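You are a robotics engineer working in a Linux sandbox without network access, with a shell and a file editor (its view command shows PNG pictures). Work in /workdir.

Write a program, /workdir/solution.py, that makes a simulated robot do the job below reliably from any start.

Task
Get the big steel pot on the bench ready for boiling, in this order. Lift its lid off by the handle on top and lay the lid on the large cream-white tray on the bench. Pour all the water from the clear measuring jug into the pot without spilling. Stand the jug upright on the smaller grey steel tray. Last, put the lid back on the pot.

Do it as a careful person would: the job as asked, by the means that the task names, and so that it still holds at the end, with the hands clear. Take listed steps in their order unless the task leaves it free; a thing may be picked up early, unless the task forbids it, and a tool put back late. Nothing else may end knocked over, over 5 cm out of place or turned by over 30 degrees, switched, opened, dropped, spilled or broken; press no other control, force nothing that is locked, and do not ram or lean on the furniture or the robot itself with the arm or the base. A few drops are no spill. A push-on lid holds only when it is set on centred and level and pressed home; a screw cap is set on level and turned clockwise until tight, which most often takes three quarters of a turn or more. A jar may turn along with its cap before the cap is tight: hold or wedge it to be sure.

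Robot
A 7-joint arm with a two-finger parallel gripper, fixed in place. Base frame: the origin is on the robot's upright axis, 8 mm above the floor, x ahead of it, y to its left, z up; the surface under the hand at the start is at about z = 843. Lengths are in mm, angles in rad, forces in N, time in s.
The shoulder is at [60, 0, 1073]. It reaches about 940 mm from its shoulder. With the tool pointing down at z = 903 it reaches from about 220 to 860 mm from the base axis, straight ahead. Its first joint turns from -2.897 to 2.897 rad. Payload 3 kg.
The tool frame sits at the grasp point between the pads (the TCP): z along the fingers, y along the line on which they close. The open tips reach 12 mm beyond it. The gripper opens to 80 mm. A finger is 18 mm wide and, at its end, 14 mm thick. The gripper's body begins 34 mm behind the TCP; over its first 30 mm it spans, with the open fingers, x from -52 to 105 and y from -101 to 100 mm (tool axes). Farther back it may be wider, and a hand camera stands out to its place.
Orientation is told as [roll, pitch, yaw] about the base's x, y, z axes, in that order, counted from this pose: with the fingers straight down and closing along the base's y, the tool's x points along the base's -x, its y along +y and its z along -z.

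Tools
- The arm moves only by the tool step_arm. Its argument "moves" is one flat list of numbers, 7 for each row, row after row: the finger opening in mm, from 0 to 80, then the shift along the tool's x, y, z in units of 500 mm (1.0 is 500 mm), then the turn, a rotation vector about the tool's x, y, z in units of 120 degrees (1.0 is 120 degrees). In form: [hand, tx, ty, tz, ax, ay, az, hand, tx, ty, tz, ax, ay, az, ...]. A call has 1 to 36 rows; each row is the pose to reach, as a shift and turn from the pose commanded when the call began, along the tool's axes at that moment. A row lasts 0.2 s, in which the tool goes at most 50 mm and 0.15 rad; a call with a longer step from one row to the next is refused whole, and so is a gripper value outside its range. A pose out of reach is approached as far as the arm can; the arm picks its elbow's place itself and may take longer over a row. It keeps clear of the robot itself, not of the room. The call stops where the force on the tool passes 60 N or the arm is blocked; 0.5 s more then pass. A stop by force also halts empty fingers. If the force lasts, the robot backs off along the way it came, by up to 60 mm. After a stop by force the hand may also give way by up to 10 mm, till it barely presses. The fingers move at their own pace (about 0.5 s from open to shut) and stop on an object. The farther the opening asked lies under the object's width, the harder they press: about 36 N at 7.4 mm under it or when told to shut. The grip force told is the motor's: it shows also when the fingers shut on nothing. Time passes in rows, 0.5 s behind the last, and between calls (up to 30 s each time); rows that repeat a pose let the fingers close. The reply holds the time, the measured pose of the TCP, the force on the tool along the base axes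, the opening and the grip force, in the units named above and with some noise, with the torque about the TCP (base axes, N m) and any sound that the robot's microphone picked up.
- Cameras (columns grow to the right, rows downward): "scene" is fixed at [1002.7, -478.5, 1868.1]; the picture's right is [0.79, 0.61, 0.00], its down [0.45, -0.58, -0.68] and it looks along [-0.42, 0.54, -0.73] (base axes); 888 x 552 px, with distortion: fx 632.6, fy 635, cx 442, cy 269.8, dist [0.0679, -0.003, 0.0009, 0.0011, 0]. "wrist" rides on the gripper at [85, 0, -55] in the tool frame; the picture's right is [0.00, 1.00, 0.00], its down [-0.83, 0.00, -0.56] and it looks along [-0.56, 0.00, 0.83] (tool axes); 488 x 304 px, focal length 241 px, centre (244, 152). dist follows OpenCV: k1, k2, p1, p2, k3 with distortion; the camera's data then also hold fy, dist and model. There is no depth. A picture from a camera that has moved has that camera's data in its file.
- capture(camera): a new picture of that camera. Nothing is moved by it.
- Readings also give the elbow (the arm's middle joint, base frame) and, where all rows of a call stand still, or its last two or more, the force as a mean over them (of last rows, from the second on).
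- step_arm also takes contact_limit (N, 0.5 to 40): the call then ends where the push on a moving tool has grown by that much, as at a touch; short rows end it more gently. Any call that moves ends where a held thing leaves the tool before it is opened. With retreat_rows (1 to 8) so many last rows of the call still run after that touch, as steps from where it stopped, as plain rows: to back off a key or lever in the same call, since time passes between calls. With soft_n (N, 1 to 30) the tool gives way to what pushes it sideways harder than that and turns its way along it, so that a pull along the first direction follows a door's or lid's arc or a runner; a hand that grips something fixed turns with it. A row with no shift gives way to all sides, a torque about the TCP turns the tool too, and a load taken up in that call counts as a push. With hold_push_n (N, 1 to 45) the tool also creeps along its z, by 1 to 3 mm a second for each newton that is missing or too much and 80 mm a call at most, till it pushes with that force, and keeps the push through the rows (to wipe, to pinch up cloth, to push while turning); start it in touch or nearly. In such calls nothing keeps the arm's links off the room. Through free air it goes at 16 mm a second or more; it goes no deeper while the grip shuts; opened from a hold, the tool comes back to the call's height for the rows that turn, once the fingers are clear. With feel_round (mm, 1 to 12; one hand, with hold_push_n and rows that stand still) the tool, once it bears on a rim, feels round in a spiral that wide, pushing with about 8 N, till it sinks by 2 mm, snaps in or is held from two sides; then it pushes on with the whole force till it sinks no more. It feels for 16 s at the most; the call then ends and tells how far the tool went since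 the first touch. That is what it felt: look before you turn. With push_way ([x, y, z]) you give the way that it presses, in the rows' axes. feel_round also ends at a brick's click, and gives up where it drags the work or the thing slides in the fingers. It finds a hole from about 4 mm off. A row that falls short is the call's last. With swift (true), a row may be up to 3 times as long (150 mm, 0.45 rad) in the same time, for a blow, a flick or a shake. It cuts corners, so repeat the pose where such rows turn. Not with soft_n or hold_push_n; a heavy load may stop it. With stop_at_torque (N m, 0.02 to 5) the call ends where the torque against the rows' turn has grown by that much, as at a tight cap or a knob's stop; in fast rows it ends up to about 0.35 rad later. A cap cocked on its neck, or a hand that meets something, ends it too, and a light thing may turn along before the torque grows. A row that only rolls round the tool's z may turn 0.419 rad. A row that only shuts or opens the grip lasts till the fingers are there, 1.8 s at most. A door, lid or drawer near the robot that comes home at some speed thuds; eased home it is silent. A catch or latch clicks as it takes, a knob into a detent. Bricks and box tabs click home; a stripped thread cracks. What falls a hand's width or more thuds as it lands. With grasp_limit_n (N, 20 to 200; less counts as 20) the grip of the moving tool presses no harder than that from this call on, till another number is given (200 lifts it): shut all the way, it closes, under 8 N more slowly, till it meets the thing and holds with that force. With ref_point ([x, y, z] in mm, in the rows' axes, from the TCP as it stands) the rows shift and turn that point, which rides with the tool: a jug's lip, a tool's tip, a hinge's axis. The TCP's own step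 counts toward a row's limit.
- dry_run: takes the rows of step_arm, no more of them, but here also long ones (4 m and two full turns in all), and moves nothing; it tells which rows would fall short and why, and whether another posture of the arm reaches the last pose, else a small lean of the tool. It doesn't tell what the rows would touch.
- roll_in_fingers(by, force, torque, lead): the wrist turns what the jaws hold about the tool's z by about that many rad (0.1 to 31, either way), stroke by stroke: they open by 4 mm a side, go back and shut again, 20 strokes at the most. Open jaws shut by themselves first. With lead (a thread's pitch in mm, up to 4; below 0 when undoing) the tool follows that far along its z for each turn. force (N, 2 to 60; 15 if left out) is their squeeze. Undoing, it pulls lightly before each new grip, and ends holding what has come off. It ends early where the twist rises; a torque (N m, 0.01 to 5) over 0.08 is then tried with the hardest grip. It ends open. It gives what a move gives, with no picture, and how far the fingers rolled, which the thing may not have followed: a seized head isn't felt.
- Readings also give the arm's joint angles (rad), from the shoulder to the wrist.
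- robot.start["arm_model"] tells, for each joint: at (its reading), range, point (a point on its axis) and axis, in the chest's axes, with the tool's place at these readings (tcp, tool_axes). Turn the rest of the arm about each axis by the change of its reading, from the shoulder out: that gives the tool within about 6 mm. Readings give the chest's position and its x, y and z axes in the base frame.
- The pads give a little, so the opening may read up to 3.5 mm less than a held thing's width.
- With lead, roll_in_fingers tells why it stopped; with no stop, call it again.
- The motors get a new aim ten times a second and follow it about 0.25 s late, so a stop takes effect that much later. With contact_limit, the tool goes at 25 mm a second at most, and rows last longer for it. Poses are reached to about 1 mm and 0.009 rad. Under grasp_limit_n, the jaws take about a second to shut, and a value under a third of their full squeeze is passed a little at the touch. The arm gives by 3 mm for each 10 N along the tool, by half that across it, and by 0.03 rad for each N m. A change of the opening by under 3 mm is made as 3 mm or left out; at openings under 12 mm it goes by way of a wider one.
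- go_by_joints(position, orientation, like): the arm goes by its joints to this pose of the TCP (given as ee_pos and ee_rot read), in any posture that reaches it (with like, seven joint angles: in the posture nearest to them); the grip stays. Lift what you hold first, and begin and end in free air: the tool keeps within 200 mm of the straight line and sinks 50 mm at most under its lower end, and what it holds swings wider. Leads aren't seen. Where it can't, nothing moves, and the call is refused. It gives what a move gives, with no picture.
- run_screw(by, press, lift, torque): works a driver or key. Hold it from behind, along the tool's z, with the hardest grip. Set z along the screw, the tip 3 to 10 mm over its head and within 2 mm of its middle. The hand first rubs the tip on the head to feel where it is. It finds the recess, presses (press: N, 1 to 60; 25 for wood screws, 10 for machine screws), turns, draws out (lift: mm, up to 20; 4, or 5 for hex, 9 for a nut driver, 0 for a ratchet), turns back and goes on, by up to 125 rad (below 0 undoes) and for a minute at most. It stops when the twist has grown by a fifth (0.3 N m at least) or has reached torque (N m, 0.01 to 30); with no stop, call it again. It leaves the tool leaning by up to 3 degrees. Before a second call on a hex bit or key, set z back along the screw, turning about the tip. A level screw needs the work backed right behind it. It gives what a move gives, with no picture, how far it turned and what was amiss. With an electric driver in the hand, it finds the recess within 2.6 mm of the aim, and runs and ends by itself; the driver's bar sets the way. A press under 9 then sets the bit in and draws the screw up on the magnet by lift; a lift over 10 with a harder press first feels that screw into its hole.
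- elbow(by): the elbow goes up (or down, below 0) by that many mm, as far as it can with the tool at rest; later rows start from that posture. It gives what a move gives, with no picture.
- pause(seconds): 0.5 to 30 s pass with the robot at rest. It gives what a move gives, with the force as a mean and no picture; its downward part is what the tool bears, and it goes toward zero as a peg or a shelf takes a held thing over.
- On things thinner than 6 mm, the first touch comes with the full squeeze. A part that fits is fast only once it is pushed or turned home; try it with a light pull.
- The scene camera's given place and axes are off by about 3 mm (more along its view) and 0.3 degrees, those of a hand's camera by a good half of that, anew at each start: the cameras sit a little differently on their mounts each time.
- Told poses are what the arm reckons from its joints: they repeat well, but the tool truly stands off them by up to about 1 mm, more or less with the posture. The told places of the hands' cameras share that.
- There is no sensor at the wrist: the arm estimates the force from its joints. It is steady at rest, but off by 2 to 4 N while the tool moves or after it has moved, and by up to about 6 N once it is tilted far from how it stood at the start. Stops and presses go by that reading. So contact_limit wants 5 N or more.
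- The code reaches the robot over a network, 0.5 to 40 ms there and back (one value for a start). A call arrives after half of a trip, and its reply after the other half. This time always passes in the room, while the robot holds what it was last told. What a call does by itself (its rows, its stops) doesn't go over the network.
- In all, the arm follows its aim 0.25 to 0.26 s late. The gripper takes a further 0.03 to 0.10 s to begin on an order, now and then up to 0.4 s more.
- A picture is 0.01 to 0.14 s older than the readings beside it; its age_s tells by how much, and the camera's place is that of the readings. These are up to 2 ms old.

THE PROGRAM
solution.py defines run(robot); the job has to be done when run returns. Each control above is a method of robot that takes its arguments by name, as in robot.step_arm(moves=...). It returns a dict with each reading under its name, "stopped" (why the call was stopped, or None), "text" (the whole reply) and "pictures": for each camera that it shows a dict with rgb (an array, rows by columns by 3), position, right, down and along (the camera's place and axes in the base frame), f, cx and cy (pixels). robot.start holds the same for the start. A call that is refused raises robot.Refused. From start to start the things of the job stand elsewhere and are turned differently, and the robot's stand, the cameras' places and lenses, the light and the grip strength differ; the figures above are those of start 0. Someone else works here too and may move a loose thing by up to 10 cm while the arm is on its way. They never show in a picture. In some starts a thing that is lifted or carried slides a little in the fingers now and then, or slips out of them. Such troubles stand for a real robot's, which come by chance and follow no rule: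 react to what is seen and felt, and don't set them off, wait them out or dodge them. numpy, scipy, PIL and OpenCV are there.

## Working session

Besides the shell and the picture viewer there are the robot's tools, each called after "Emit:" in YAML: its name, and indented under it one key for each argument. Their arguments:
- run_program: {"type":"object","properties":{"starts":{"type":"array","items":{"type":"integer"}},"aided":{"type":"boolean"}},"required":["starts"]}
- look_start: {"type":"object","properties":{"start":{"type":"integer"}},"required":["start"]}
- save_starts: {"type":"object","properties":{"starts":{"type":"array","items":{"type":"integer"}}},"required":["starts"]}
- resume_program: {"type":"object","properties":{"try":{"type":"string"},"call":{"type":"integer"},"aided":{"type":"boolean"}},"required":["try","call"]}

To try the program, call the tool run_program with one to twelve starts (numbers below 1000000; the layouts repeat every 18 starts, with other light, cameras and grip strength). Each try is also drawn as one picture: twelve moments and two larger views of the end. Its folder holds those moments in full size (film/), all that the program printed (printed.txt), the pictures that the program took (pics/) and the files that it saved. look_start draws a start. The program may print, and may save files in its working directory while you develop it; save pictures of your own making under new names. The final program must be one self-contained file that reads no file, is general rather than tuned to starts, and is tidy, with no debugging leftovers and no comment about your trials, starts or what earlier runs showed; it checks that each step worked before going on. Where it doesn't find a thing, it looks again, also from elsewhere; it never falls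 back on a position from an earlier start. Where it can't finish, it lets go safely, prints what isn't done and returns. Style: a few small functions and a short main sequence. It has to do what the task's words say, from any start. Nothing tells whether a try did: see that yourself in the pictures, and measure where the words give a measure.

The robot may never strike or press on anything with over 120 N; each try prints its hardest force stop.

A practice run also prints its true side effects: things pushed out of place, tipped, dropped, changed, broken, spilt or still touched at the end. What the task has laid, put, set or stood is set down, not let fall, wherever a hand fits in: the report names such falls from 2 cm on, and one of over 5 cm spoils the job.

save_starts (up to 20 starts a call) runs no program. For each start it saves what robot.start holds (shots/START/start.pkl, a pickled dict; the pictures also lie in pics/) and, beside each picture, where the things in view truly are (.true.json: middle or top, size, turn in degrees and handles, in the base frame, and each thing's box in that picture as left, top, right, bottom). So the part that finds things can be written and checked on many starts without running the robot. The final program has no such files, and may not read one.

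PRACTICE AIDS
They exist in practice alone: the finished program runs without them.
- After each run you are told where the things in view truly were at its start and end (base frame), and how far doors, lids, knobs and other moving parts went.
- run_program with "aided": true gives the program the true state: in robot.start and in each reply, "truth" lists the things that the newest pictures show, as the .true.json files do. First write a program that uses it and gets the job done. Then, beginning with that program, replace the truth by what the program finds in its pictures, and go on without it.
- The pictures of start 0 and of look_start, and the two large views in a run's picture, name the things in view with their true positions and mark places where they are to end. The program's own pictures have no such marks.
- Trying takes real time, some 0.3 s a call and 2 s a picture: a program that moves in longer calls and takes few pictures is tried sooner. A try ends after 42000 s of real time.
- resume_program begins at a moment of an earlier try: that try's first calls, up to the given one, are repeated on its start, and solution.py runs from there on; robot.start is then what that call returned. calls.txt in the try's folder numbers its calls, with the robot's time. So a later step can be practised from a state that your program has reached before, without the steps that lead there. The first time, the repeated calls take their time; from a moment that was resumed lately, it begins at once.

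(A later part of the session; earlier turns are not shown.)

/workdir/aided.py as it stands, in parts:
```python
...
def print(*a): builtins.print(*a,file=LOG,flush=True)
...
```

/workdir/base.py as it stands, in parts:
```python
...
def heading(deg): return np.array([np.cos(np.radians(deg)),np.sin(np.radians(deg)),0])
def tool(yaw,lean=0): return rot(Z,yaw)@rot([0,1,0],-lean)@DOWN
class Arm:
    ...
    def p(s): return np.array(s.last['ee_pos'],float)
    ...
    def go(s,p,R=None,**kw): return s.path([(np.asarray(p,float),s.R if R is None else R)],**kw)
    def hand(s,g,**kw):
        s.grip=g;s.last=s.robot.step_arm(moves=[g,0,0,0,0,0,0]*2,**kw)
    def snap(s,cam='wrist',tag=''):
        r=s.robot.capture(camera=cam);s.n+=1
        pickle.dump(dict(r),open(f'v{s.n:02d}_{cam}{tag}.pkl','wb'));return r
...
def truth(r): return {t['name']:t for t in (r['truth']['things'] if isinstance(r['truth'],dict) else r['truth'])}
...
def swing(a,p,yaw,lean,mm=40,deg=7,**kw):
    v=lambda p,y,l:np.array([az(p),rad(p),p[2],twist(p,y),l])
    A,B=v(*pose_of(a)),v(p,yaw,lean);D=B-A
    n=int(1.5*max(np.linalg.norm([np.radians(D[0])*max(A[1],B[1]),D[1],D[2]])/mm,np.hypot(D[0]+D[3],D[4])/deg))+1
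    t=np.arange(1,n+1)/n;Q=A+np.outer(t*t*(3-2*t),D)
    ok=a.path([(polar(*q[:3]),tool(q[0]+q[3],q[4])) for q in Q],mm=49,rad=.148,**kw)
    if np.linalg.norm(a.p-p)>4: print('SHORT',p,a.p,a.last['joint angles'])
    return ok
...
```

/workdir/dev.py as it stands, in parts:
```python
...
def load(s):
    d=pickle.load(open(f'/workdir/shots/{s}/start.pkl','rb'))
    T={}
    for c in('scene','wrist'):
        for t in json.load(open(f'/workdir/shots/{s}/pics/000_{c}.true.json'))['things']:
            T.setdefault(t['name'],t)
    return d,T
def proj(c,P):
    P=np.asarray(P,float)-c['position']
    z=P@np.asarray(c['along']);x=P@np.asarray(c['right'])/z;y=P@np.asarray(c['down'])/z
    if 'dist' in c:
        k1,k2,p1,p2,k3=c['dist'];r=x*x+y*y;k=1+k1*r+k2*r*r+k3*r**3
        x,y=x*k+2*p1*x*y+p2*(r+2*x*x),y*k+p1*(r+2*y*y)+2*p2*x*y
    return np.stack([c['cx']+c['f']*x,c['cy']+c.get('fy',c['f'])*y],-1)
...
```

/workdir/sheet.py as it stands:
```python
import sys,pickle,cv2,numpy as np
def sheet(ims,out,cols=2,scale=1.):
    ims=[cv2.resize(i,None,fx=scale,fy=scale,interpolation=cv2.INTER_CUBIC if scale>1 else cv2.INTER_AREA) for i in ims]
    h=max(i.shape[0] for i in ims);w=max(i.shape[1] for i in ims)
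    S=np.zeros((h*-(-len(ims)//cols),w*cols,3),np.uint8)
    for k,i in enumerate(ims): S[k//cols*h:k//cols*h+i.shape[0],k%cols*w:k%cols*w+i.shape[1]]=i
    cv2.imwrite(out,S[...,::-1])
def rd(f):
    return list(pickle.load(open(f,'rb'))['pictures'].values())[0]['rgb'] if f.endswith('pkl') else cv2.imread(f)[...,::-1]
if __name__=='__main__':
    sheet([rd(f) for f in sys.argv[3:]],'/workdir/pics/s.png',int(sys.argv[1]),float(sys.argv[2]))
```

Emit:
run_program:
  starts: [1,3,4,5,6,7,8,9,11,13,15,17]
  aided: true

```text
start 1: the program ran to its end; ended at 152 s after 95 calls; force stops 0; side effects: none; picture: runs/007_start1/film.png
truly, at the start (base frame, mm): stock pot lid middle [643.0, -190.0, 1078.0], turned -96.0 degrees; customer tray middle [542.0, 165.0, 867.0], turned -6.0 degrees; measuring jug middle [435.0, -194.0, 929.0], turned 97.0 degrees; stock pot middle [741.0, -194.0, 953.0], turned -15.0 degrees; greasy tray middle [332.0, -568.0, 872.0], turned -126.0 degrees; label roll middle [872.0, -296.0, 1486.0], turned -101.0 degrees; empty food tray middle [898.0, -57.0, 1470.0], turned -96.0 degrees
truly, at the end (base frame, mm): stock pot lid middle [741.0, -193.0, 1071.0], turned -96.0 degrees; customer tray middle [542.0, 166.0, 867.0], turned -6.0 degrees; measuring jug middle [328.0, -555.0, 933.0], turned 113.0 degrees; stock pot middle [741.0, -194.0, 953.0], turned -15.0 degrees; greasy tray middle [332.0, -568.0, 872.0], turned -126.0 degrees; label roll middle [872.0, -296.0, 1486.0], turned -101.0 degrees; label roll middle [861.0, -390.0, 1486.0], turned -98.0 degrees; empty food tray middle [898.0, -57.0, 1470.0], turned -96.0 degrees; label roll middle [851.0, -484.0, 1486.0], turned -95.0 degrees
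truly, parts that move: film wrapper power switch turns from 0 (shut) to 90 (open) degrees: 0 at the start, 0 to 0 on the way, 0 at the end; packing bench drawer one slides from 0 (shut) to 288 (open) mm: 0 at the start, 0 to 0 on the way, 0 at the end; packing bench drawer two slides from 0 (shut) to 288 (open) mm: 0 at the start, 0 to 0 on the way, 0 at the end

start 3: the program ran to its end; ended at 161 s after 95 calls; force stops 0; side effects: none; picture: runs/007_start3/film.png
truly, at the start (base frame, mm): stock pot lid middle [549.0, 355.0, 1071.0], turned -47.0 degrees; customer tray middle [200.0, 389.0, 859.0], turned -172.0 degrees; measuring jug middle [627.0, -45.0, 922.0], turned 55.0 degrees; stock pot middle [629.0, 271.0, 945.0], turned 43.0 degrees; greasy tray middle [741.0, -229.0, 864.0], turned 22.0 degrees
truly, at the end (base frame, mm): stock pot lid middle [629.0, 270.0, 1064.0], turned -57.0 degrees; customer tray middle [201.0, 390.0, 859.0], turned -172.0 degrees; measuring jug middle [722.0, -238.0, 926.0], turned 146.0 degrees; stock pot middle [629.0, 271.0, 945.0], turned 43.0 degrees; greasy tray middle [741.0, -229.0, 864.0], turned 22.0 degrees; label roll middle [843.0, 390.0, 1478.0], turned -48.0 degrees; label roll middle [908.0, 321.0, 1478.0], turned -45.0 degrees
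truly, parts that move: film wrapper power switch turns from 0 (shut) to 90 (open) degrees: 0 at the start, 0 to 0 on the way, 0 at the end; packing bench drawer two slides from 0 (shut) to 288 (open) mm: 0 at the start, 0 to 0 on the way, 0 at the end; packing bench drawer one slides from 0 (shut) to 288 (open) mm: 0 at the start, 0 to 0 on the way, 0 at the end; utensil steriliser door turns from 0 (shut) to 105 (open) degrees: 0 at the start, 0 to 0 on the way, 0 at the end

start 4: the program ran to its end; ended at 155 s after 95 calls; force stops 0; side effects: none; picture: runs/007_start4/film.png
truly, at the start (base frame, mm): stock pot lid middle [505.0, 411.0, 1081.0], turned -39.0 degrees; customer tray middle [128.0, 422.0, 869.0], turned 51.0 degrees; measuring jug middle [470.0, 112.0, 932.0], turned -122.0 degrees; stock pot middle [547.0, 381.0, 955.0], turned 148.0 degrees; greasy tray middle [719.0, -24.0, 874.0], turned -80.0 degrees; empty food tray middle [530.0, 697.0, 1472.0], turned -39.0 degrees; label roll middle [717.0, 546.0, 1488.0], turned -43.0 degrees; label roll middle [791.0, 486.0, 1488.0], turned -40.0 degrees
truly, at the end (base frame, mm): stock pot lid middle [548.0, 382.0, 1074.0], turned -45.0 degrees; customer tray middle [128.0, 422.0, 869.0], turned 51.0 degrees; measuring jug middle [706.0, -24.0, 936.0], turned 178.0 degrees; stock pot middle [547.0, 381.0, 955.0], turned 148.0 degrees; greasy tray middle [719.0, -24.0, 874.0], turned -80.0 degrees; label roll middle [717.0, 546.0, 1488.0], turned -43.0 degrees; label roll middle [791.0, 486.0, 1488.0], turned -40.0 degrees; label roll middle [865.0, 427.0, 1488.0], turned -37.0 degrees
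truly, parts that move: film wrapper power switch turns from 0 (shut) to 90 (open) degrees: 0 at the start, 0 to 0 on the way, 0 at the end; packing bench drawer one slides from 0 (shut) to 288 (open) mm: 0 at the start, 0 to 0 on the way, 0 at the end; packing bench drawer two slides from 0 (shut) to 288 (open) mm: 0 at the start, 0 to 0 on the way, 0 at the end

start 5: the program ran to its end; ended at 154 s after 95 calls; force stops 0; side effects: none; picture: runs/007_start5/film.png
truly, at the start (base frame, mm): stock pot lid middle [570.0, 321.0, 1076.0], turned -49.0 degrees; customer tray middle [236.0, 429.0, 865.0], turned 41.0 degrees; measuring jug middle [344.0, 109.0, 927.0], turned 118.0 degrees; stock pot middle [558.0, 227.0, 951.0], turned 119.0 degrees; greasy tray middle [784.0, -136.0, 870.0], turned -63.0 degrees
truly, at the end (base frame, mm): stock pot lid middle [560.0, 219.0, 1072.0], turned -57.0 degrees; customer tray middle [236.0, 429.0, 865.0], turned 41.0 degrees; measuring jug middle [770.0, -126.0, 931.0], turned 163.0 degrees; stock pot middle [558.0, 228.0, 951.0], turned 119.0 degrees; greasy tray middle [784.0, -136.0, 870.0], turned -63.0 degrees
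truly, parts that move: film wrapper power switch turns from 0 (shut) to 90 (open) degrees: 0 at the start, 0 to 0 on the way, 0 at the end; packing bench drawer one slides from 0 (shut) to 288 (open) mm: 0 at the start, 0 to 0 on the way, 0 at the end; packing bench drawer two slides from 0 (shut) to 288 (open) mm: 0 at the start, 0 to 0 on the way, 0 at the end; utensil steriliser door turns from 0 (shut) to 105 (open) degrees: 0 at the start, 0 to 0 on the way, 0 at the end

start 6: the simulator could not run this start; take another

start 7: the program ran to its end; ended at 155 s after 95 calls; force stops 0; side effects: none; picture: runs/007_start7/film.png
truly, at the start (base frame, mm): stock pot lid middle [531.0, 376.0, 1067.0], turned -50.0 degrees; customer tray middle [235.0, 422.0, 855.0], turned 32.0 degrees; measuring jug middle [347.0, 155.0, 918.0], turned -171.0 degrees; stock pot middle [630.0, 319.0, 941.0], turned 28.0 degrees; greasy tray middle [745.0, -211.0, 860.0], turned -86.0 degrees
truly, at the end (base frame, mm): stock pot lid middle [630.0, 319.0, 1060.0], turned -55.0 degrees; customer tray middle [237.0, 419.0, 855.0], turned 32.0 degrees; stock pot middle [630.0, 319.0, 941.0], turned 28.0 degrees; label roll middle [826.0, 396.0, 1474.0], turned -51.0 degrees; label roll middle [765.0, 468.0, 1474.0], turned -54.0 degrees
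truly, parts that move: film wrapper power switch turns from 0 (shut) to 90 (open) degrees: 0 at the start, 0 to 0 on the way, 0 at the end; packing bench drawer one slides from 0 (shut) to 288 (open) mm: 0 at the start, 0 to 0 on the way, 0 at the end; utensil steriliser door turns from 0 (shut) to 105 (open) degrees: 0 at the start, 0 to 0 on the way, 0 at the end

start 8: the program ran to its end; ended at 164 s after 96 calls; force stops 0; side effects: none; picture: runs/007_start8/film.png
truly, at the start (base frame, mm): stock pot lid middle [493.0, 433.0, 1073.0], turned -42.0 degrees; customer tray middle [122.0, 471.0, 862.0], turned 48.0 degrees; measuring jug middle [413.0, 71.0, 924.0], turned -42.0 degrees; stock pot middle [495.0, 351.0, 948.0], turned -70.0 degrees; greasy tray middle [729.0, -61.0, 867.0], turned 11.0 degrees
truly, at the end (base frame, mm): stock pot lid middle [497.0, 352.0, 1066.0], turned -49.0 degrees; customer tray middle [122.0, 471.0, 862.0], turned 48.0 degrees; measuring jug middle [716.0, -60.0, 928.0], turned 175.0 degrees; stock pot middle [495.0, 351.0, 948.0], turned -70.0 degrees; greasy tray middle [731.0, -61.0, 867.0], turned 11.0 degrees
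truly, parts that move: film wrapper power switch turns from 0 (shut) to 90 (open) degrees: 0 at the start, 0 to 0 on the way, 0 at the end; packing bench drawer one slides from 0 (shut) to 288 (open) mm: 0 at the start, 0 to 0 on the way, 0 at the end; packing bench drawer two slides from 0 (shut) to 288 (open) mm: 0 at the start, 0 to 0 on the way, 0 at the end; utensil steriliser door turns from 0 (shut) to 105 (open) degrees: 0 at the start, 0 to 0 on the way, 0 at the end

start 9: the program ran to its end; ended at 167 s after 110 calls; force stops 0; side effects: none; picture: runs/007_start9/film.png
truly, at the start (base frame, mm): stock pot lid middle [573.0, 321.0, 1077.0], turned -51.0 degrees; customer tray middle [291.0, 367.0, 866.0], turned 25.0 degrees; measuring jug middle [444.0, 44.0, 928.0], turned 56.0 degrees; stock pot middle [644.0, 232.0, 952.0], turned 39.0 degrees; greasy tray middle [823.0, -303.0, 871.0], turned -36.0 degrees
truly, at the end (base frame, mm): stock pot lid middle [291.0, 367.0, 899.0], turned 25.0 degrees; customer tray middle [291.0, 367.0, 866.0], turned 25.0 degrees; measuring jug middle [805.0, -311.0, 932.0], turned 143.0 degrees; stock pot middle [644.0, 232.0, 952.0], turned 39.0 degrees; greasy tray middle [823.0, -303.0, 871.0], turned -36.0 degrees; label roll middle [868.0, 334.0, 1485.0], turned -53.0 degrees; label roll middle [808.0, 408.0, 1485.0], turned -55.0 degrees; label roll middle [928.0, 260.0, 1485.0], turned -50.0 degrees
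truly, parts that move: packing bench drawer one slides from 0 (shut) to 288 (open) mm: 0 at the start, 0 to 0 on the way, 0 at the end; film wrapper power switch turns from 0 (shut) to 90 (open) degrees: 0 at the start, 0 to 0 on the way, 0 at the end; utensil steriliser door turns from 0 (shut) to 105 (open) degrees: -0 at the start, -0 to -0 on the way, -0 at the end; packing bench drawer two slides from 0 (shut) to 288 (open) mm: 0 at the start, 0 to 0 on the way, 0 at the end

start 11: the program ran to its end; ended at 181 s after 116 calls; force stops 0; side effects: kitchen jug tipped; spilled 286 ml or g; kitchen jug is still touched; something was spilt; picture: runs/007_start11/film.png
truly, at the start (base frame, mm): stock pot lid middle [576.0, 415.0, 1072.0], turned -49.0 degrees; customer tray middle [230.0, 479.0, 861.0], turned 56.0 degrees; measuring jug middle [412.0, 143.0, 923.0], turned 130.0 degrees; stock pot middle [654.0, 395.0, 947.0], turned -153.0 degrees; greasy tray middle [797.0, -53.0, 866.0], turned -149.0 degrees
truly, at the end (base frame, mm): stock pot lid middle [655.0, 396.0, 1065.0], turned -50.0 degrees; customer tray middle [232.0, 478.0, 861.0], turned 56.0 degrees; measuring jug middle [137.0, 168.0, 797.0], turned -108.0 degrees; stock pot middle [655.0, 396.0, 947.0], turned -153.0 degrees; greasy tray middle [797.0, -53.0, 866.0], turned -149.0 degrees; label roll middle [808.0, 510.0, 1480.0], turned -53.0 degrees; label roll middle [870.0, 438.0, 1480.0], turned -51.0 degrees; label roll middle [932.0, 367.0, 1480.0], turned -48.0 degrees
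truly, parts that move: film wrapper power switch turns from 0 (shut) to 90 (open) degrees: 0 at the start, 0 to 0 on the way, 0 at the end; packing bench drawer one slides from 0 (shut) to 288 (open) mm: 0 at the start, 0 to 0 on the way, 0 at the end; packing bench drawer two slides from 0 (shut) to 288 (open) mm: 0 at the start, 0 to 0 on the way, 0 at the end; utensil steriliser door turns from 0 (shut) to 105 (open) degrees: 0 at the start, 0 to 0 on the way, 0 at the end

start 13: the program ran to its end; ended at 159 s after 95 calls; force stops 0; side effects: none; picture: runs/007_start13/film.png
truly, at the start (base frame, mm): stock pot lid middle [471.0, 531.0, 1071.0], turned -38.0 degrees; customer tray middle [144.0, 554.0, 860.0], turned 151.0 degrees; measuring jug middle [449.0, 210.0, 922.0], turned -4.0 degrees; stock pot middle [559.0, 462.0, 946.0], turned 52.0 degrees; greasy tray middle [737.0, 61.0, 865.0], turned 153.0 degrees
truly, at the end (base frame, mm): stock pot lid middle [559.0, 462.0, 1064.0], turned -47.0 degrees; customer tray middle [144.0, 554.0, 860.0], turned 151.0 degrees; measuring jug middle [725.0, 46.0, 926.0], turned 170.0 degrees; stock pot middle [559.0, 462.0, 946.0], turned 52.0 degrees; greasy tray middle [737.0, 61.0, 865.0], turned 153.0 degrees; label roll middle [756.0, 610.0, 1479.0], turned -39.0 degrees; label roll middle [681.0, 668.0, 1479.0], turned -42.0 degrees; label roll middle [831.0, 551.0, 1479.0], turned -37.0 degrees
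truly, parts that move: film wrapper power switch turns from 0 (shut) to 90 (open) degrees: 0 at the start, 0 to 0 on the way, 0 at the end; packing bench drawer one slides from 0 (shut) to 288 (open) mm: 0 at the start, 0 to 0 on the way, 0 at the end; utensil steriliser door turns from 0 (shut) to 105 (open) degrees: 0 at the start, 0 to 0 on the way, 0 at the end

start 15: the program ran to its end; ended at 153 s after 95 calls; force stops 0; side effects: none; picture: runs/007_start15/film.png
truly, at the start (base frame, mm): stock pot lid middle [576.0, 384.0, 1074.0], turned -47.0 degrees; customer tray middle [277.0, 437.0, 862.0], turned 40.0 degrees; measuring jug middle [429.0, 110.0, 925.0], turned -122.0 degrees; stock pot middle [634.0, 331.0, 948.0], turned 120.0 degrees; greasy tray middle [737.0, -136.0, 867.0], turned 109.0 degrees
truly, at the end (base frame, mm): stock pot lid middle [637.0, 335.0, 1070.0], turned -52.0 degrees; customer tray middle [277.0, 437.0, 862.0], turned 40.0 degrees; measuring jug middle [724.0, -134.0, 929.0], turned 168.0 degrees; stock pot middle [634.0, 331.0, 948.0], turned 120.0 degrees; greasy tray middle [737.0, -136.0, 867.0], turned 109.0 degrees; label roll middle [804.0, 490.0, 1481.0], turned -51.0 degrees; label roll middle [869.0, 421.0, 1481.0], turned -48.0 degrees; label roll middle [935.0, 352.0, 1481.0], turned -45.0 degrees
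truly, parts that move: film wrapper power switch turns from 0 (shut) to 90 (open) degrees: 0 at the start, 0 to 0 on the way, 0 at the end; packing bench drawer one slides from 0 (shut) to 288 (open) mm: 0 at the start, 0 to 0 on the way, 0 at the end; packing bench drawer two slides from 0 (shut) to 288 (open) mm: 0 at the start, 0 to 0 on the way, 0 at the end; utensil steriliser door turns from 0 (shut) to 105 (open) degrees: 0 at the start, 0 to 0 on the way, 0 at the end

start 17: the program ran to its end; ended at 160 s after 101 calls; force stops 0; side effects: none; picture: runs/007_start17/film.png
truly, at the start (base frame, mm): stock pot lid middle [546.0, 465.0, 1068.0], turned -45.0 degrees; customer tray middle [192.0, 513.0, 857.0], turned -166.0 degrees; measuring jug middle [505.0, 91.0, 919.0], turned 135.0 degrees; stock pot middle [584.0, 427.0, 943.0], turned 45.0 degrees; greasy tray middle [769.0, -83.0, 862.0], turned 72.0 degrees
truly, at the end (base frame, mm): stock pot lid middle [584.0, 428.0, 1061.0], turned -45.0 degrees; customer tray middle [192.0, 512.0, 857.0], turned -166.0 degrees; measuring jug middle [754.0, -81.0, 923.0], turned 166.0 degrees; stock pot middle [584.0, 427.0, 943.0], turned 45.0 degrees; greasy tray middle [769.0, -83.0, 862.0], turned 72.0 degrees; label roll middle [771.0, 577.0, 1476.0], turned -49.0 degrees; label roll middle [838.0, 510.0, 1476.0], turned -46.0 degrees; label roll middle [905.0, 443.0, 1476.0], turned -43.0 degrees
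truly, parts that move: film wrapper power switch turns from 0 (shut) to 90 (open) degrees: 0 at the start, 0 to 0 on the way, 0 at the end; packing bench drawer one slides from 0 (shut) to 288 (open) mm: 0 at the start, 0 to 0 on the way, 0 at the end; packing bench drawer two slides from 0 (shut) to 288 (open) mm: 0 at the start, 0 to 0 on the way, 0 at the end; utensil steriliser door turns from 0 (shut) to 105 (open) degrees: 0 at the start, 0 to 0 on the way, 0 at the end
```

```bash
cd /workdir; for s in 1 3 4 5 7 8 9 11 13 15 17; do echo "== $s"; grep -E 'MOVED|SHORT|SOUND|STOP|aim|^end|lid off' runs/007_start$s/log.txt | grep -v 'changed by as' | sed 's/; the commanded.*//' | cut -c1-150 | tr -s ' '; done; grep -E 'in hand' runs/007_start11/log.txt | tr -s ' ' | cut -c1-130| head -12;  grep -E 'in hand' runs/007_start17/log.txt | tr -s ' ' | cut -c1-130
```

```text
== 1
lid off by [ 4. 1. 33.] 0
aim error [ -2. -1. 144.]
end [ 0. 1. 118.] 0
== 3
lid off by [-1. -1. 34.] 0
aim error [ 4. 0. 144.]
end [ 0. -1. 119.] 0
== 4
lid off by [-1. 1. 34.] 0
aim error [ -2. -4. 144.]
end [ 1. 1. 119.] 0
== 5
lid off by [-1. 0. 33.] 0
aim error [ -2. -6. 141.]
end [ 2. -9. 121.] 3
== 7
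lid off by [ 0. -2. 33.] 0
aim error [ 5. 0. 146.]
end [ 0. 0. 119.] 0
== 8
lid off by [ 0. 0. 33.] 0
aim error [ 1. 0. 144.]
end [ 2. 1. 118.] 0
== 9
lid off by [ 0. 0. 33.] 0
SHORT [ 243.38 330.05 1131.9 ] [ 245.2 332. 1138.7] [2.244, 1.705, -2.325, 2.173, 1.056, 2.382, -0.799]
SHORT [300.05 338.83 986.44] [ 308.9 311.6 1118.2] [2.251, 1.709, -2.239, 2.257, 1.091, 2.126, -2.014]
STOP stopped in row 2: the arm was blocked (arm near the robot's body)
STOP stopped in row 1: the arm was blocked (arm near the robot's body)
SHORT [300.05 338.83 986.44] [ 308.1 312.9 1115.5] [2.26, 1.707, -2.234, 2.265, 1.1, 2.117, -2.005]
STOP stopped in row 1: the arm was blocked (arm near the robot's body)
STOP stopped in row 1: the arm was blocked (arm near the robot's body)
SHORT [300.05 338.83 986.44] [ 308.1 312.9 1115.5] [2.26, 1.707, -2.234, 2.265, 1.1, 2.117, -2.005]
STOP stopped in row 1: the arm was blocked (arm near the robot's body)
STOP stopped in row 1: the arm was blocked (arm near the robot's body)
SHORT [300.05 338.83 986.44] [ 308.1 312.9 1115.5] [2.26, 1.707, -2.234, 2.265, 1.1, 2.117, -2.005]
STOP stopped in row 1: the arm was blocked (arm near the robot's body)
aim error [-353. 135. -53.]
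end [-353. 135. -53.] 0
== 11
lid off by [ 1. -3. 33.] 0
STOP stopped in row 5: the held thing left the tool
SHORT [ 378.58 182.83 1202. ] [ 378.4 184. 1049.2] [0.538, -0.548, 0.07, 2.677, -0.208, 1.004, 1.58]
STOP stopped in row 7: the held thing left the tool
SHORT [ 379.58 180.83 1202. ] [ 380.4 181.1 1090.2] [0.531, -0.593, 0.066, 2.602, -0.183, 1.117, 1.536]
SOUND heard thud 74.2
SHORT [ 120.93 118.55 1097. ] [ 130.2 130. 1097.6] [0.991, -1.726, 0.003, 3.033, 0.058, 1.656, -0.295]
SHORT [ 120.93 118.55 1097. ] [ 121.5 119.7 1133.1] [0.939, -1.724, 0.024, 2.937, 0.093, 1.73, -0.29]
aim error [ 2. 2. 145.]
end [ 0. 0. 118.] 0
== 13
lid off by [ 2. 0. 33.] 0
aim error [ 1. 2. 144.]
end [ 0. 0. 118.] 0
== 15
lid off by [-3. -1. 33.] 0
aim error [ 2. 5. 144.]
end [ 3. 4. 122.] 2
== 17
lid off by [ 4. -2. 33.] 0
STOP stopped in row 5: the held thing left the tool
SHORT [ 468.23 127.77 1198. ] [ 468.3 128.1 1050.2] [0.401, -0.38, -0.037, 2.552, -0.258, 0.902, 1.304]
aim error [ -1. 1. 144.]
end [ 0. 1. 118.] 0
shut 20.9 in hand [ 0.79 -0.01 -0.15] [10.86 -0.06 21.64] tilt 0 gap 40.3 26.9 F [-0.2, -1.1, 0.3]
lifted 21.8 in hand [ 0.41 0.02 -0.3 ] [10.48 -0.03 21.48] tilt 0 gap 40.3 26.8 F [0.1, -0.3, -3.9]
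over tray 28.1 in hand [ 5.1 0.22 -0.27] [14.43 -0.24 21.86] tilt 3 gap 40.3 27.1 F [0.7, -0.6, -3.0]
shut flip False 59.0 in hand [37.72 -0.63 48.73] [-39.14 -0.11 72.51] tilt 0 gap 22.0 27.5 F [0.3, 0.4, 1.0]
shut flip False 64.7 in hand [38.35 -0.44 49.2 ] [-38.51 0.01 72.99] tilt 0 gap 22.0 27.0 F [-0.9, -0.4, 1.8]
shut flip False 78.8 in hand [ 90.3 -0.95 268.02] [ 16.27 3.28 300.89] tilt 86 gap 0.0 19.6 F [0.6, -0.1, -0.8]
shut flip False 83.8 in hand [ 94.77 -8.77 301.51] [ 22.05 -0.84 336.54] tilt 86 gap 0.0 18.4 F [0.3, -0.8, -0.1]
lifted 85.3 in hand [106.85 -8.69 371.94] [ 34.07 -1.39 406.99] tilt 86 gap 0.0 18.8 F [0.9, -1.4, -1.5]
ready 97.2 in hand [-380.34 -467.29 316.8 ] [-318.88 -432.4 356.59] tilt 86 gap 0.0 19.0 F [1.5, -1.4, 0.1]
tilt 55 102.8 in hand [-467.82 -536.45 128.89] [-428.97 -502.07 191.24] tilt 86 gap 0.0 18.6 F [1.5, -3.1, -0.6]
tilt 65 105.3 in hand [-461.91 -550.66 54.91] [-434.36 -516.04 122.89] tilt 86 gap 0.0 18.6 F [1.1, -1.9, -1.2]
tilt 75 107.8 in hand [-439.76 -550.41 -16.38] [-425.22 -515.55 55.4 ] tilt 86 gap 0.0 18.3 F [0.4, -3.1, -1.0]
shut 21.6 in hand [ 0.17 -0.01 -0.3 ] [10.31 0.15 21.45] tilt 0 gap 40.6 26.0 F [-0.8, -1.7, -0.9]
lifted 22.7 in hand [ 0.12 0.63 -0.28] [10.25 0.78 21.47] tilt 0 gap 40.6 26.0 F [-1.5, -1.0, -4.5]
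over tray 29.1 in hand [ 5.45 -0.35 -0.58] [14.43 -0.01 21.72] tilt 2 gap 40.4 25.7 F [-2.2, -0.3, -2.5]
shut flip False 60.1 in hand [37.67 0.11 49.24] [-39.6 -0. 73.56] tilt 0 gap 21.8 27.2 F [0.0, -0.9, 0.5]
shut flip False 66.0 in hand [37.69 -0.18 49.03] [-38.88 0.23 73.2 ] tilt 0 gap 21.8 27.2 F [-0.9, -1.3, 1.6]
lifted 69.2 in hand [38.22 0.57 49.02] [-39.29 -0.32 72.37] tilt 0 gap 21.8 26.5 F [0.4, 0.1, -3.4]
ready 76.5 in hand [40.03 -0.75 47.91] [-35.31 -0.89 74.83] tilt 33 gap 21.8 27.0 F [-2.3, 0.1, -4.4]
tilt 55 82.1 in hand [39.72 -0.18 47.58] [-36.4 -0.44 75.12] tilt 57 gap 21.8 27.4 F [-1.9, -0.6, -4.6]
tilt 65 84.7 in hand [40.46 -0.05 47.99] [-35.44 -0.84 75.3 ] tilt 67 gap 21.8 26.7 F [-2.7, -0.2, -3.9]
tilt 75 87.2 in hand [39.77 -0.67 47.72] [-36.11 -0.19 74.89] tilt 78 gap 21.8 27.1 F [-4.0, -0.8, -2.9]
tilt 111 95.0 in hand [40.37 -0.49 48.09] [-35.54 -0.87 75.34] tilt 113 gap 21.8 27.2 F [-5.2, -1.2, -1.7]
upright 103.3 in hand [41.37 0.02 48.9 ] [-32.77 0.07 81.47] tilt 6 gap 21.7 27.8 F [0.4, 0.6, -1.6]
over tray 111.0 in hand [43.71 -0.66 46.27] [-27.49 -0.61 84.02] tilt 10 gap 21.6 26.9 F [-0.5, -1.3, -1.8]
shut 140.4 in hand [ 0.34 -0.05 0.06] [10.58 -0.05 21.77] tilt 0 gap 40.6 26.9 F [-1.8, 0.2, -0.1]
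lifted 143.8 in hand [-0. 0.41 0.67] [10.24 0.41 22.37] tilt 0 gap 40.6 26.9 F [-1.2, 0.1, -3.4]
over pot 148.9 in hand [0.44 0.16 1.23] [10.71 0.32 22.92] tilt 2 gap 40.3 26.9 F [-0.4, -1.8, -3.8]
```

```bash
cd /workdir && python3 - <<'E'
import re
for s in (1,3,4,5,7,8,9,13,15):
    o=[]
    for l in open(f'runs/007_start{s}/log.txt'):
        m=re.match(r'(.*?) [\d.]+ in hand \[(.*?)\] \[(.*?)\] tilt (\d+) gap (\S+) (\S+)',l)
        if m:
            v=[round(float(x)) for x in m[2].split()];f=m[6]
            if m[1] not in('tilt 55','tilt 65','tilt 75'): o.append(f"{m[1][:2]}{'F' if 'True' in m[1] else ''}({v[0]},{v[2]},t{m[4]})")
    print(s,f,*o)
E
grep -n . runs/007_start11/calls.txt | sed -n 36,46p | cut -c1-200
```

```text
1 46.8 sh(0,0,t0) li(0,0,t0) ov(-2,1,t3) sh(38,49,t0) li(39,49,t0) re(38,49,t30) ti(38,50,t111) up(42,49,t7) ov(44,48,t10) sh(1,0,t0) li(0,0,t2) ov(0,1,t4)
3 21.6 sh(0,-1,t0) li(0,-1,t0) ov(1,-1,t1) shF(-38,49,t0) li(-38,48,t1) re(-39,48,t31) ti(-38,48,t111) up(-38,49,t0) ov(-39,48,t1) sh(0,1,t0) li(1,1,t0) ov(0,1,t0)
4 32.8 sh(-2,0,t0) li(-1,-1,t0) ov(-2,-1,t0) sh(39,49,t0) li(39,49,t0) re(37,49,t30) ti(37,49,t111) up(38,49,t0) ov(39,49,t0) sh(1,0,t0) li(0,1,t0) ov(1,1,t0)
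5 54.4 sh(0,-1,t0) li(1,-1,t1) ov(-1,-1,t0) sh(39,49,t0) li(39,50,t1) re(38,50,t30) ti(37,50,t112) up(39,50,t0) ov(42,47,t5) sh(1,0,t0) li(2,4,t5) ov(2,3,t5)
7 46.7 sh(0,0,t0) li(0,0,t0) ov(6,-1,t3) sh(39,52,t0) li(39,52,t1) re(44,48,t37) ti(44,48,t119) up(44,49,t7) ov(44,49,t7) sh(0,0,t0) li(0,0,t0) ov(0,0,t0)
8 45.2 sh(0,0,t0) li(0,0,t0) ov(0,0,t0) sh(38,49,t0) li(39,48,t2) re(39,48,t31) ti(39,48,t112) up(39,48,t1) ov(40,48,t1) sh(0,0,t0) li(0,1,t0) ov(0,0,t0)
9 25.1 sh(0,0,t0) li(0,-1,t0) ov(0,0,t1) shF(-38,50,t0) li(-38,50,t0) re(-38,50,t30) ti(-38,51,t111) up(-39,50,t1) ov(-38,50,t0) sh(-78,185,t0) sh(-78,185,t0) sh(-78,185,t0) sh(-78,185,t0) li(-78,185,t0) ov(336,63,t0)
13 44.9 sh(1,0,t0) li(2,0,t0) ov(1,0,t0) shF(-39,49,t0) li(-39,49,t1) re(-39,49,t30) ti(-39,49,t111) up(-38,49,t0) ov(-38,50,t1) sh(1,0,t0) li(1,0,t0) ov(1,1,t0)
15 42.0 sh(0,1,t0) li(0,1,t0) ov(0,0,t1) sh(38,49,t0) li(39,48,t2) re(42,46,t35) ti(41,47,t116) up(41,46,t5) ov(41,46,t5) sh(0,0,t0) li(0,0,t0) ov(0,-1,t0)
36:36 57.7 s step_arm
37:37 59.0 s step_arm
38:38 59.0 s capture
39:39 60.4 s step_arm
40:40 61.2 s step_arm
41:41 61.3 s capture
42:42 63.4 s step_arm
43:43 64.7 s step_arm
44:44 64.7 s capture
45:45 66.5 s step_arm
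46:46 74.2 s step_arm
```

```bash
cd /workdir && cat base.py > solution.py; cat >> solution.py <<'E'
def run(robot):
    a=Arm(robot);T=truth(robot.start);z0=T['measuring jug']['foot_top_z'][0]
    def jug():
        j=truth(a.last).get('measuring jug') or truth(a.snap('scene'))['measuring jug'];h=heading(j['yaw']);c=np.array(j['centre'])-14*h;c[2]=z0;return c,h,j
    c0,h0,j0=jug();yaw=j0['yaw']+180
    swing(a,c0+75*h0+Z*220,yaw,0)
    for r,z,l in[(70,136,12),(66,136,12),(63,133,12),(70,136,0),(63,136,12),(66,133,12)]*2:
        c,h,j=jug();g=c+r*h+Z*z;R=tool(j['yaw']+180,l)
        if j['tilt']>5: break
        a.go(g,R,mm=15);a.hand(0);o=[r,z,l,a.last['gripper_force']]
        a.go(g+Z*70,mm=5);o+=['z',round(a.p[2]-g[2]),'gap',a.last['finger_gap'],'tilt',jug()[2]['tilt'],round(jug()[2]['handles'][0][2]-z0-80),(jug()[0]-c)[:2].round()]
        if a.last['finger_gap']>15: a.go(g+Z*20,mm=15);a.go(g,mm=4,contact_limit=8)
        print(*o);a.hand(80)
E
```

```text
(no output)
```

Emit:
run_program:
  starts: [11,4]
  aided: true

```text
start 11: the program ran to its end; ended at 113 s after 69 calls; force stops 0; side effects: none; picture: runs/008_start11/film.png
truly, at the start (base frame, mm): stock pot lid middle [576.0, 415.0, 1072.0], turned -49.0 degrees; customer tray middle [230.0, 479.0, 861.0], turned 56.0 degrees; measuring jug middle [412.0, 143.0, 923.0], turned 130.0 degrees; stock pot middle [654.0, 395.0, 947.0], turned -153.0 degrees; greasy tray middle [797.0, -53.0, 866.0], turned -149.0 degrees
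truly, at the end (base frame, mm): stock pot lid middle [576.0, 415.0, 1072.0], turned -49.0 degrees; customer tray middle [230.0, 479.0, 861.0], turned 56.0 degrees; measuring jug middle [419.0, 127.0, 923.0], turned 130.0 degrees; stock pot middle [654.0, 395.0, 947.0], turned -153.0 degrees; greasy tray middle [797.0, -53.0, 866.0], turned -149.0 degrees; packing bench drawer one middle [510.0, 131.0, 723.0], slid to 0.0 (shut 0.0, open 288.0)
truly, parts that move: packing bench drawer one slides from 0 (shut) to 288 (open) mm: 0 at the start, 0 to 0 on the way, 0 at the end
STOP stopped in row 6: the held thing left the tool; the commanded pose is now the measured one
70 136 12 26.6 z 24 gap 0.0 tilt 0 0 [-0. -1.]
66 136 12 27.0 z 70 gap 22.0 tilt 1 70 [ 1. -1.]
63 133 12 26.8 z 70 gap 22.0 tilt 0 69 [ 2. -3.]
70 136 0 26.9 z 70 gap 22.0 tilt 3 70 [-4.  4.]
63 136 12 26.6 z 69 gap 22.0 tilt 0 70 [ 2. -4.]
66 133 12 27.8 z 70 gap 22.0 tilt 0 69 [ 1. -1.]
70 136 12 26.9 z 70 gap 22.0 tilt 1 70 [-1.  1.]
66 136 12 27.3 z 70 gap 22.0 tilt 0 71 [1. 0.]
STOP stopped in row 8: the held thing left the tool; the commanded pose is now the measured one
63 133 12 27.0 z 36 gap 0.0 tilt 0 0 [ 0. -2.]
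70 136 0 27.9 z 70 gap 22.0 tilt 5 72 [-5.  4.]
63 136 12 26.7 z 70 gap 22.0 tilt 0 71 [ 2. -3.]
66 133 12 26.4 z 69 gap 22.0 tilt 0 69 [ 1. -1.]

start 4: the program ran to its end; ended at 121 s after 73 calls; force stops 0; side effects: none; picture: runs/008_start4/film.png
truly, at the start (base frame, mm): stock pot lid middle [505.0, 411.0, 1081.0], turned -39.0 degrees; customer tray middle [128.0, 422.0, 869.0], turned 51.0 degrees; measuring jug middle [470.0, 112.0, 932.0], turned -122.0 degrees; stock pot middle [547.0, 381.0, 955.0], turned 148.0 degrees; greasy tray middle [719.0, -24.0, 874.0], turned -80.0 degrees; empty food tray middle [530.0, 697.0, 1472.0], turned -39.0 degrees; label roll middle [717.0, 546.0, 1488.0], turned -43.0 degrees; label roll middle [791.0, 486.0, 1488.0], turned -40.0 degrees
truly, at the end (base frame, mm): stock pot lid middle [505.0, 411.0, 1081.0], turned -39.0 degrees; customer tray middle [128.0, 422.0, 869.0], turned 51.0 degrees; measuring jug middle [482.0, 129.0, 932.0], turned -116.0 degrees; stock pot middle [547.0, 381.0, 955.0], turned 148.0 degrees; greasy tray middle [719.0, -24.0, 874.0], turned -80.0 degrees; packing bench drawer one middle [490.0, 120.0, 731.0], slid to 0.0 (shut 0.0, open 288.0)
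truly, parts that move: packing bench drawer one slides from 0 (shut) to 288 (open) mm: 0 at the start, 0 to 0 on the way, 0 at the end
70 136 12 32.4 z 70 gap 21.8 tilt 0 70 [0. 1.]
66 136 12 33.0 z 70 gap 21.8 tilt 0 71 [0. 1.]
63 133 12 32.8 z 69 gap 21.8 tilt 0 69 [2. 5.]
70 136 0 33.2 z 69 gap 21.8 tilt 0 70 [0. 0.]
63 136 12 33.4 z 70 gap 21.8 tilt 0 69 [2. 5.]
66 133 12 32.9 z 70 gap 21.8 tilt 1 71 [0. 0.]
70 136 12 33.0 z 70 gap 21.8 tilt 0 70 [0. 1.]
66 136 12 32.8 z 69 gap 21.8 tilt 0 69 [0. 1.]
63 133 12 32.8 z 69 gap 21.8 tilt 1 70 [2. 4.]
70 136 0 33.3 z 70 gap 21.8 tilt 0 70 [-1.  0.]
63 136 12 33.1 z 68 gap 21.8 tilt 0 67 [2. 4.]
66 133 12 33.2 z 70 gap 22.1 tilt 1 71 [0. 1.]
```

```bash
cd /workdir && python3 - <<'E'
import glob,pickle,numpy as np
for f in sorted(glob.glob('runs/007_start9/v*wrist*.pkl'))[8:33]:
    d=pickle.load(open(f,'rb'));print(f.split('/')[-1][:-4].replace('_wrist',''),np.round(d['joint angles'],1).tolist(),round(d['elbow'][2]))
for s in (1,3,4,5,7,8,13,15,17):
    Q=np.array([pickle.load(open(f,'rb'))['joint angles'] for f in sorted(glob.glob(f'runs/007_start{s}/v*.pkl'))]);print(s,Q.min(0).round(1),Q.max(0).round(1))
E
```

```text
Traceback (most recent call last):
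  File "<stdin>", line 3, in <module>
KeyError: 'joint angles'
```

```bash
cd /workdir && python3 - <<'E'
import pickle
d=pickle.load(open('runs/007_start9/v05_wrist_lid.pkl','rb'));print(d.keys(),d['text'][:300],d['pictures']['wrist'].keys())
E
python3 sheet.py 4 0.4 $(ls runs/007_start9/film/*scene* runs/007_start9/film/* 2>/dev/null| sort -u | head -12)
```

```text
dict_keys(['stopped', 'text', 'taken', 'truth', 'pictures']) taken dict_keys(['position', 'right', 'down', 'along', 'f', 'cx', 'cy', 'age_s', 'rgb'])
```

View /workdir/pics/s.png

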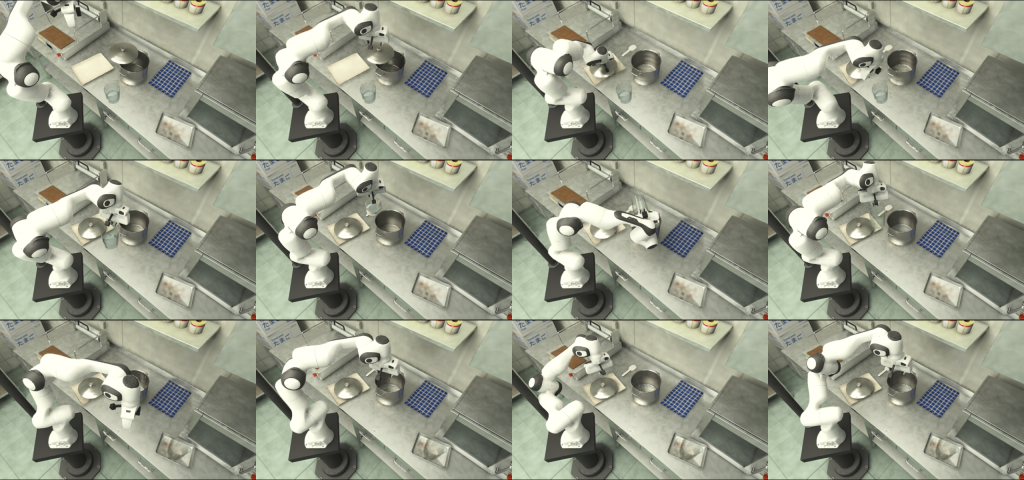

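```bash
cd /workdir && cat > data.py <<'E'
import glob,pickle,numpy as np
def views(run,tag):
    out=[]
    for f in sorted(glob.glob(f'{run}/v*{tag}*.pkl')):
        d=pickle.load(open(f,'rb'));T={t['name']:t for t in d['truth']}
        for k,c in d['pictures'].items(): out.append((c,T,k,f))
    return out
def true_pose(T,n):
    t=T[{'lid':'stock pot lid','pot':'stock pot','jug':'measuring jug','cream':'customer tray','steel':'greasy tray'}[n]]
    c=np.array(t['centre']);y=np.radians(t['yaw']);c[2]-=t['size'][2]/2
    if n=='jug': c-=14*np.array([np.cos(y),np.sin(y),0])
    return np.array([*c,t['yaw'],0,0])
RUNS=sorted(r for r in glob.glob('/workdir/runs/00[47]_*') if glob.glob(r+'/v00*'))
E
cat > rz.py <<'E'
from data import *;from dev import proj;import cv2
from sheet import sheet
def field(rgb):
    I=cv2.GaussianBlur(cv2.cvtColor(rgb.astype(np.float32)/255,cv2.COLOR_RGB2Lab),(0,0),.7)
    g=cv2.Sobel(I,-1,1,0)/8+1j*cv2.Sobel(I,-1,0,1)/8
    e=(abs(g)**2).sum(2);F=(g*g).sum(2)/(.5*e+cv2.GaussianBlur(e,(0,0),3)+np.median(e))
    return np.dstack([F.real,F.imag]).astype(np.float32)
def ev(c,F,P,T):
    uv=proj(c,P);d=proj(c,P+T)-uv;d=d[...,0]+1j*d[...,1];d=-(d/abs(d))**2
    s=cv2.remap(F,uv.reshape(-1,uv.shape[-2],2).astype(np.float32),None,cv2.INTER_LINEAR).reshape(uv.shape)
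    return (s[...,0]*d.real+s[...,1]*d.imag).mean(-1)
from scipy.ndimage import maximum_filter
a=np.linspace(0,2*np.pi,90,endpoint=False);U=np.stack([np.cos(a),np.sin(a),0*a],1);Tn=np.stack([-np.sin(a),np.cos(a),0*a],1)
for n,tags,rr,zz in[('pot',['_pot'],(95,130),(-10,205)),('lid',['_lid','_end'],(5,130),(-5,70)),('jug',['_jug'],(35,70),(-10,155)),('cream',['survey'],(-25,8),(-10,35)),('steel',['survey'],(-25,8),(-10,45))]:
    R,Zz=np.meshgrid(np.arange(*rr,1.),np.arange(*zz,1.));S=0;N=0
    for run in RUNS:
        for tag in tags:
          for c,T,k,f in views(run,tag)[:3]:
            try:p=true_pose(T,n)
            except KeyError: continue
            if n in('cream','steel'):
                L,W=(160,120) if n=='cream' else (120,85);t=np.linspace(-.8,.8,15);o=t*0;y=np.radians(p[3]);M=np.array([[np.cos(y),np.sin(y),0],[-np.sin(y),np.cos(y),0],[0,0,1]])
                B=np.concatenate([np.c_[t*L,o+W,o],np.c_[t*L,o-W,o],np.c_[o+L,t*W,o],np.c_[o-L,t*W,o]])@M
                Nn=np.repeat([[0,1,0],[0,-1,0],[1,0,0],[-1,0,0]],15,0)@M
                P=p[:3]+B+R[...,None,None]*Nn+Zz[...,None,None]*[0,0,1];tt=np.cross(Nn,[0,0,1])
            else: P=p[:3]+R[...,None,None]*U+Zz[...,None,None]*[0,0,1];tt=Tn
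            S=S+ev(c,field(c['rgb']),P,tt);N+=1
    S/=N;m=(S==maximum_filter(S,(7,3)))&(S>.09)
    print(n,N,sorted([(round(float(s),2),int(r),int(z)) for s,r,z in zip(S[m],R[m],Zz[m])])[::-1][:14])
E
python3 rz.py
```

```text
pot 41 [(0.72, 117, 183), (0.59, 120, 192), (0.43, 117, 4), (0.37, 101, 26), (0.33, 108, 16), (0.3, 118, 92), (0.26, 96, 118), (0.24, 108, 201), (0.2, 95, -1), (0.18, 118, 58), (0.16, 129, 68), (0.14, 111, 159), (0.14, 108, 67), (0.12, 125, 48)]
lid 65 [(0.66, 122, 10), (0.46, 20, 52), (0.43, 12, 60), (0.23, 105, 25), (0.22, 11, 38), (0.15, 111, 39), (0.12, 119, 56), (0.12, 116, 50), (0.12, 80, 44), (0.12, 5, 43), (0.11, 122, 63), (0.11, 46, 69), (0.1, 122, 46), (0.1, 57, 61)]
jug 42 [(0.77, 50, 8), (0.59, 42, 63), (0.51, 54, 31), (0.46, 59, 143), (0.36, 58, -9), (0.33, 36, 106), (0.31, 35, 114), (0.3, 65, 115), (0.29, 68, 103), (0.29, 45, 82), (0.25, 37, 41), (0.25, 35, 46), (0.22, 56, 71), (0.21, 55, 63)]
cream 42 [(0.52, -1, 21), (0.3, -12, -3), (0.26, -1, -5), (0.16, -22, 19)]
steel 42 [(0.42, -1, 30), (0.36, -10, 7), (0.36, -13, -1), (0.21, 0, -7)]
```

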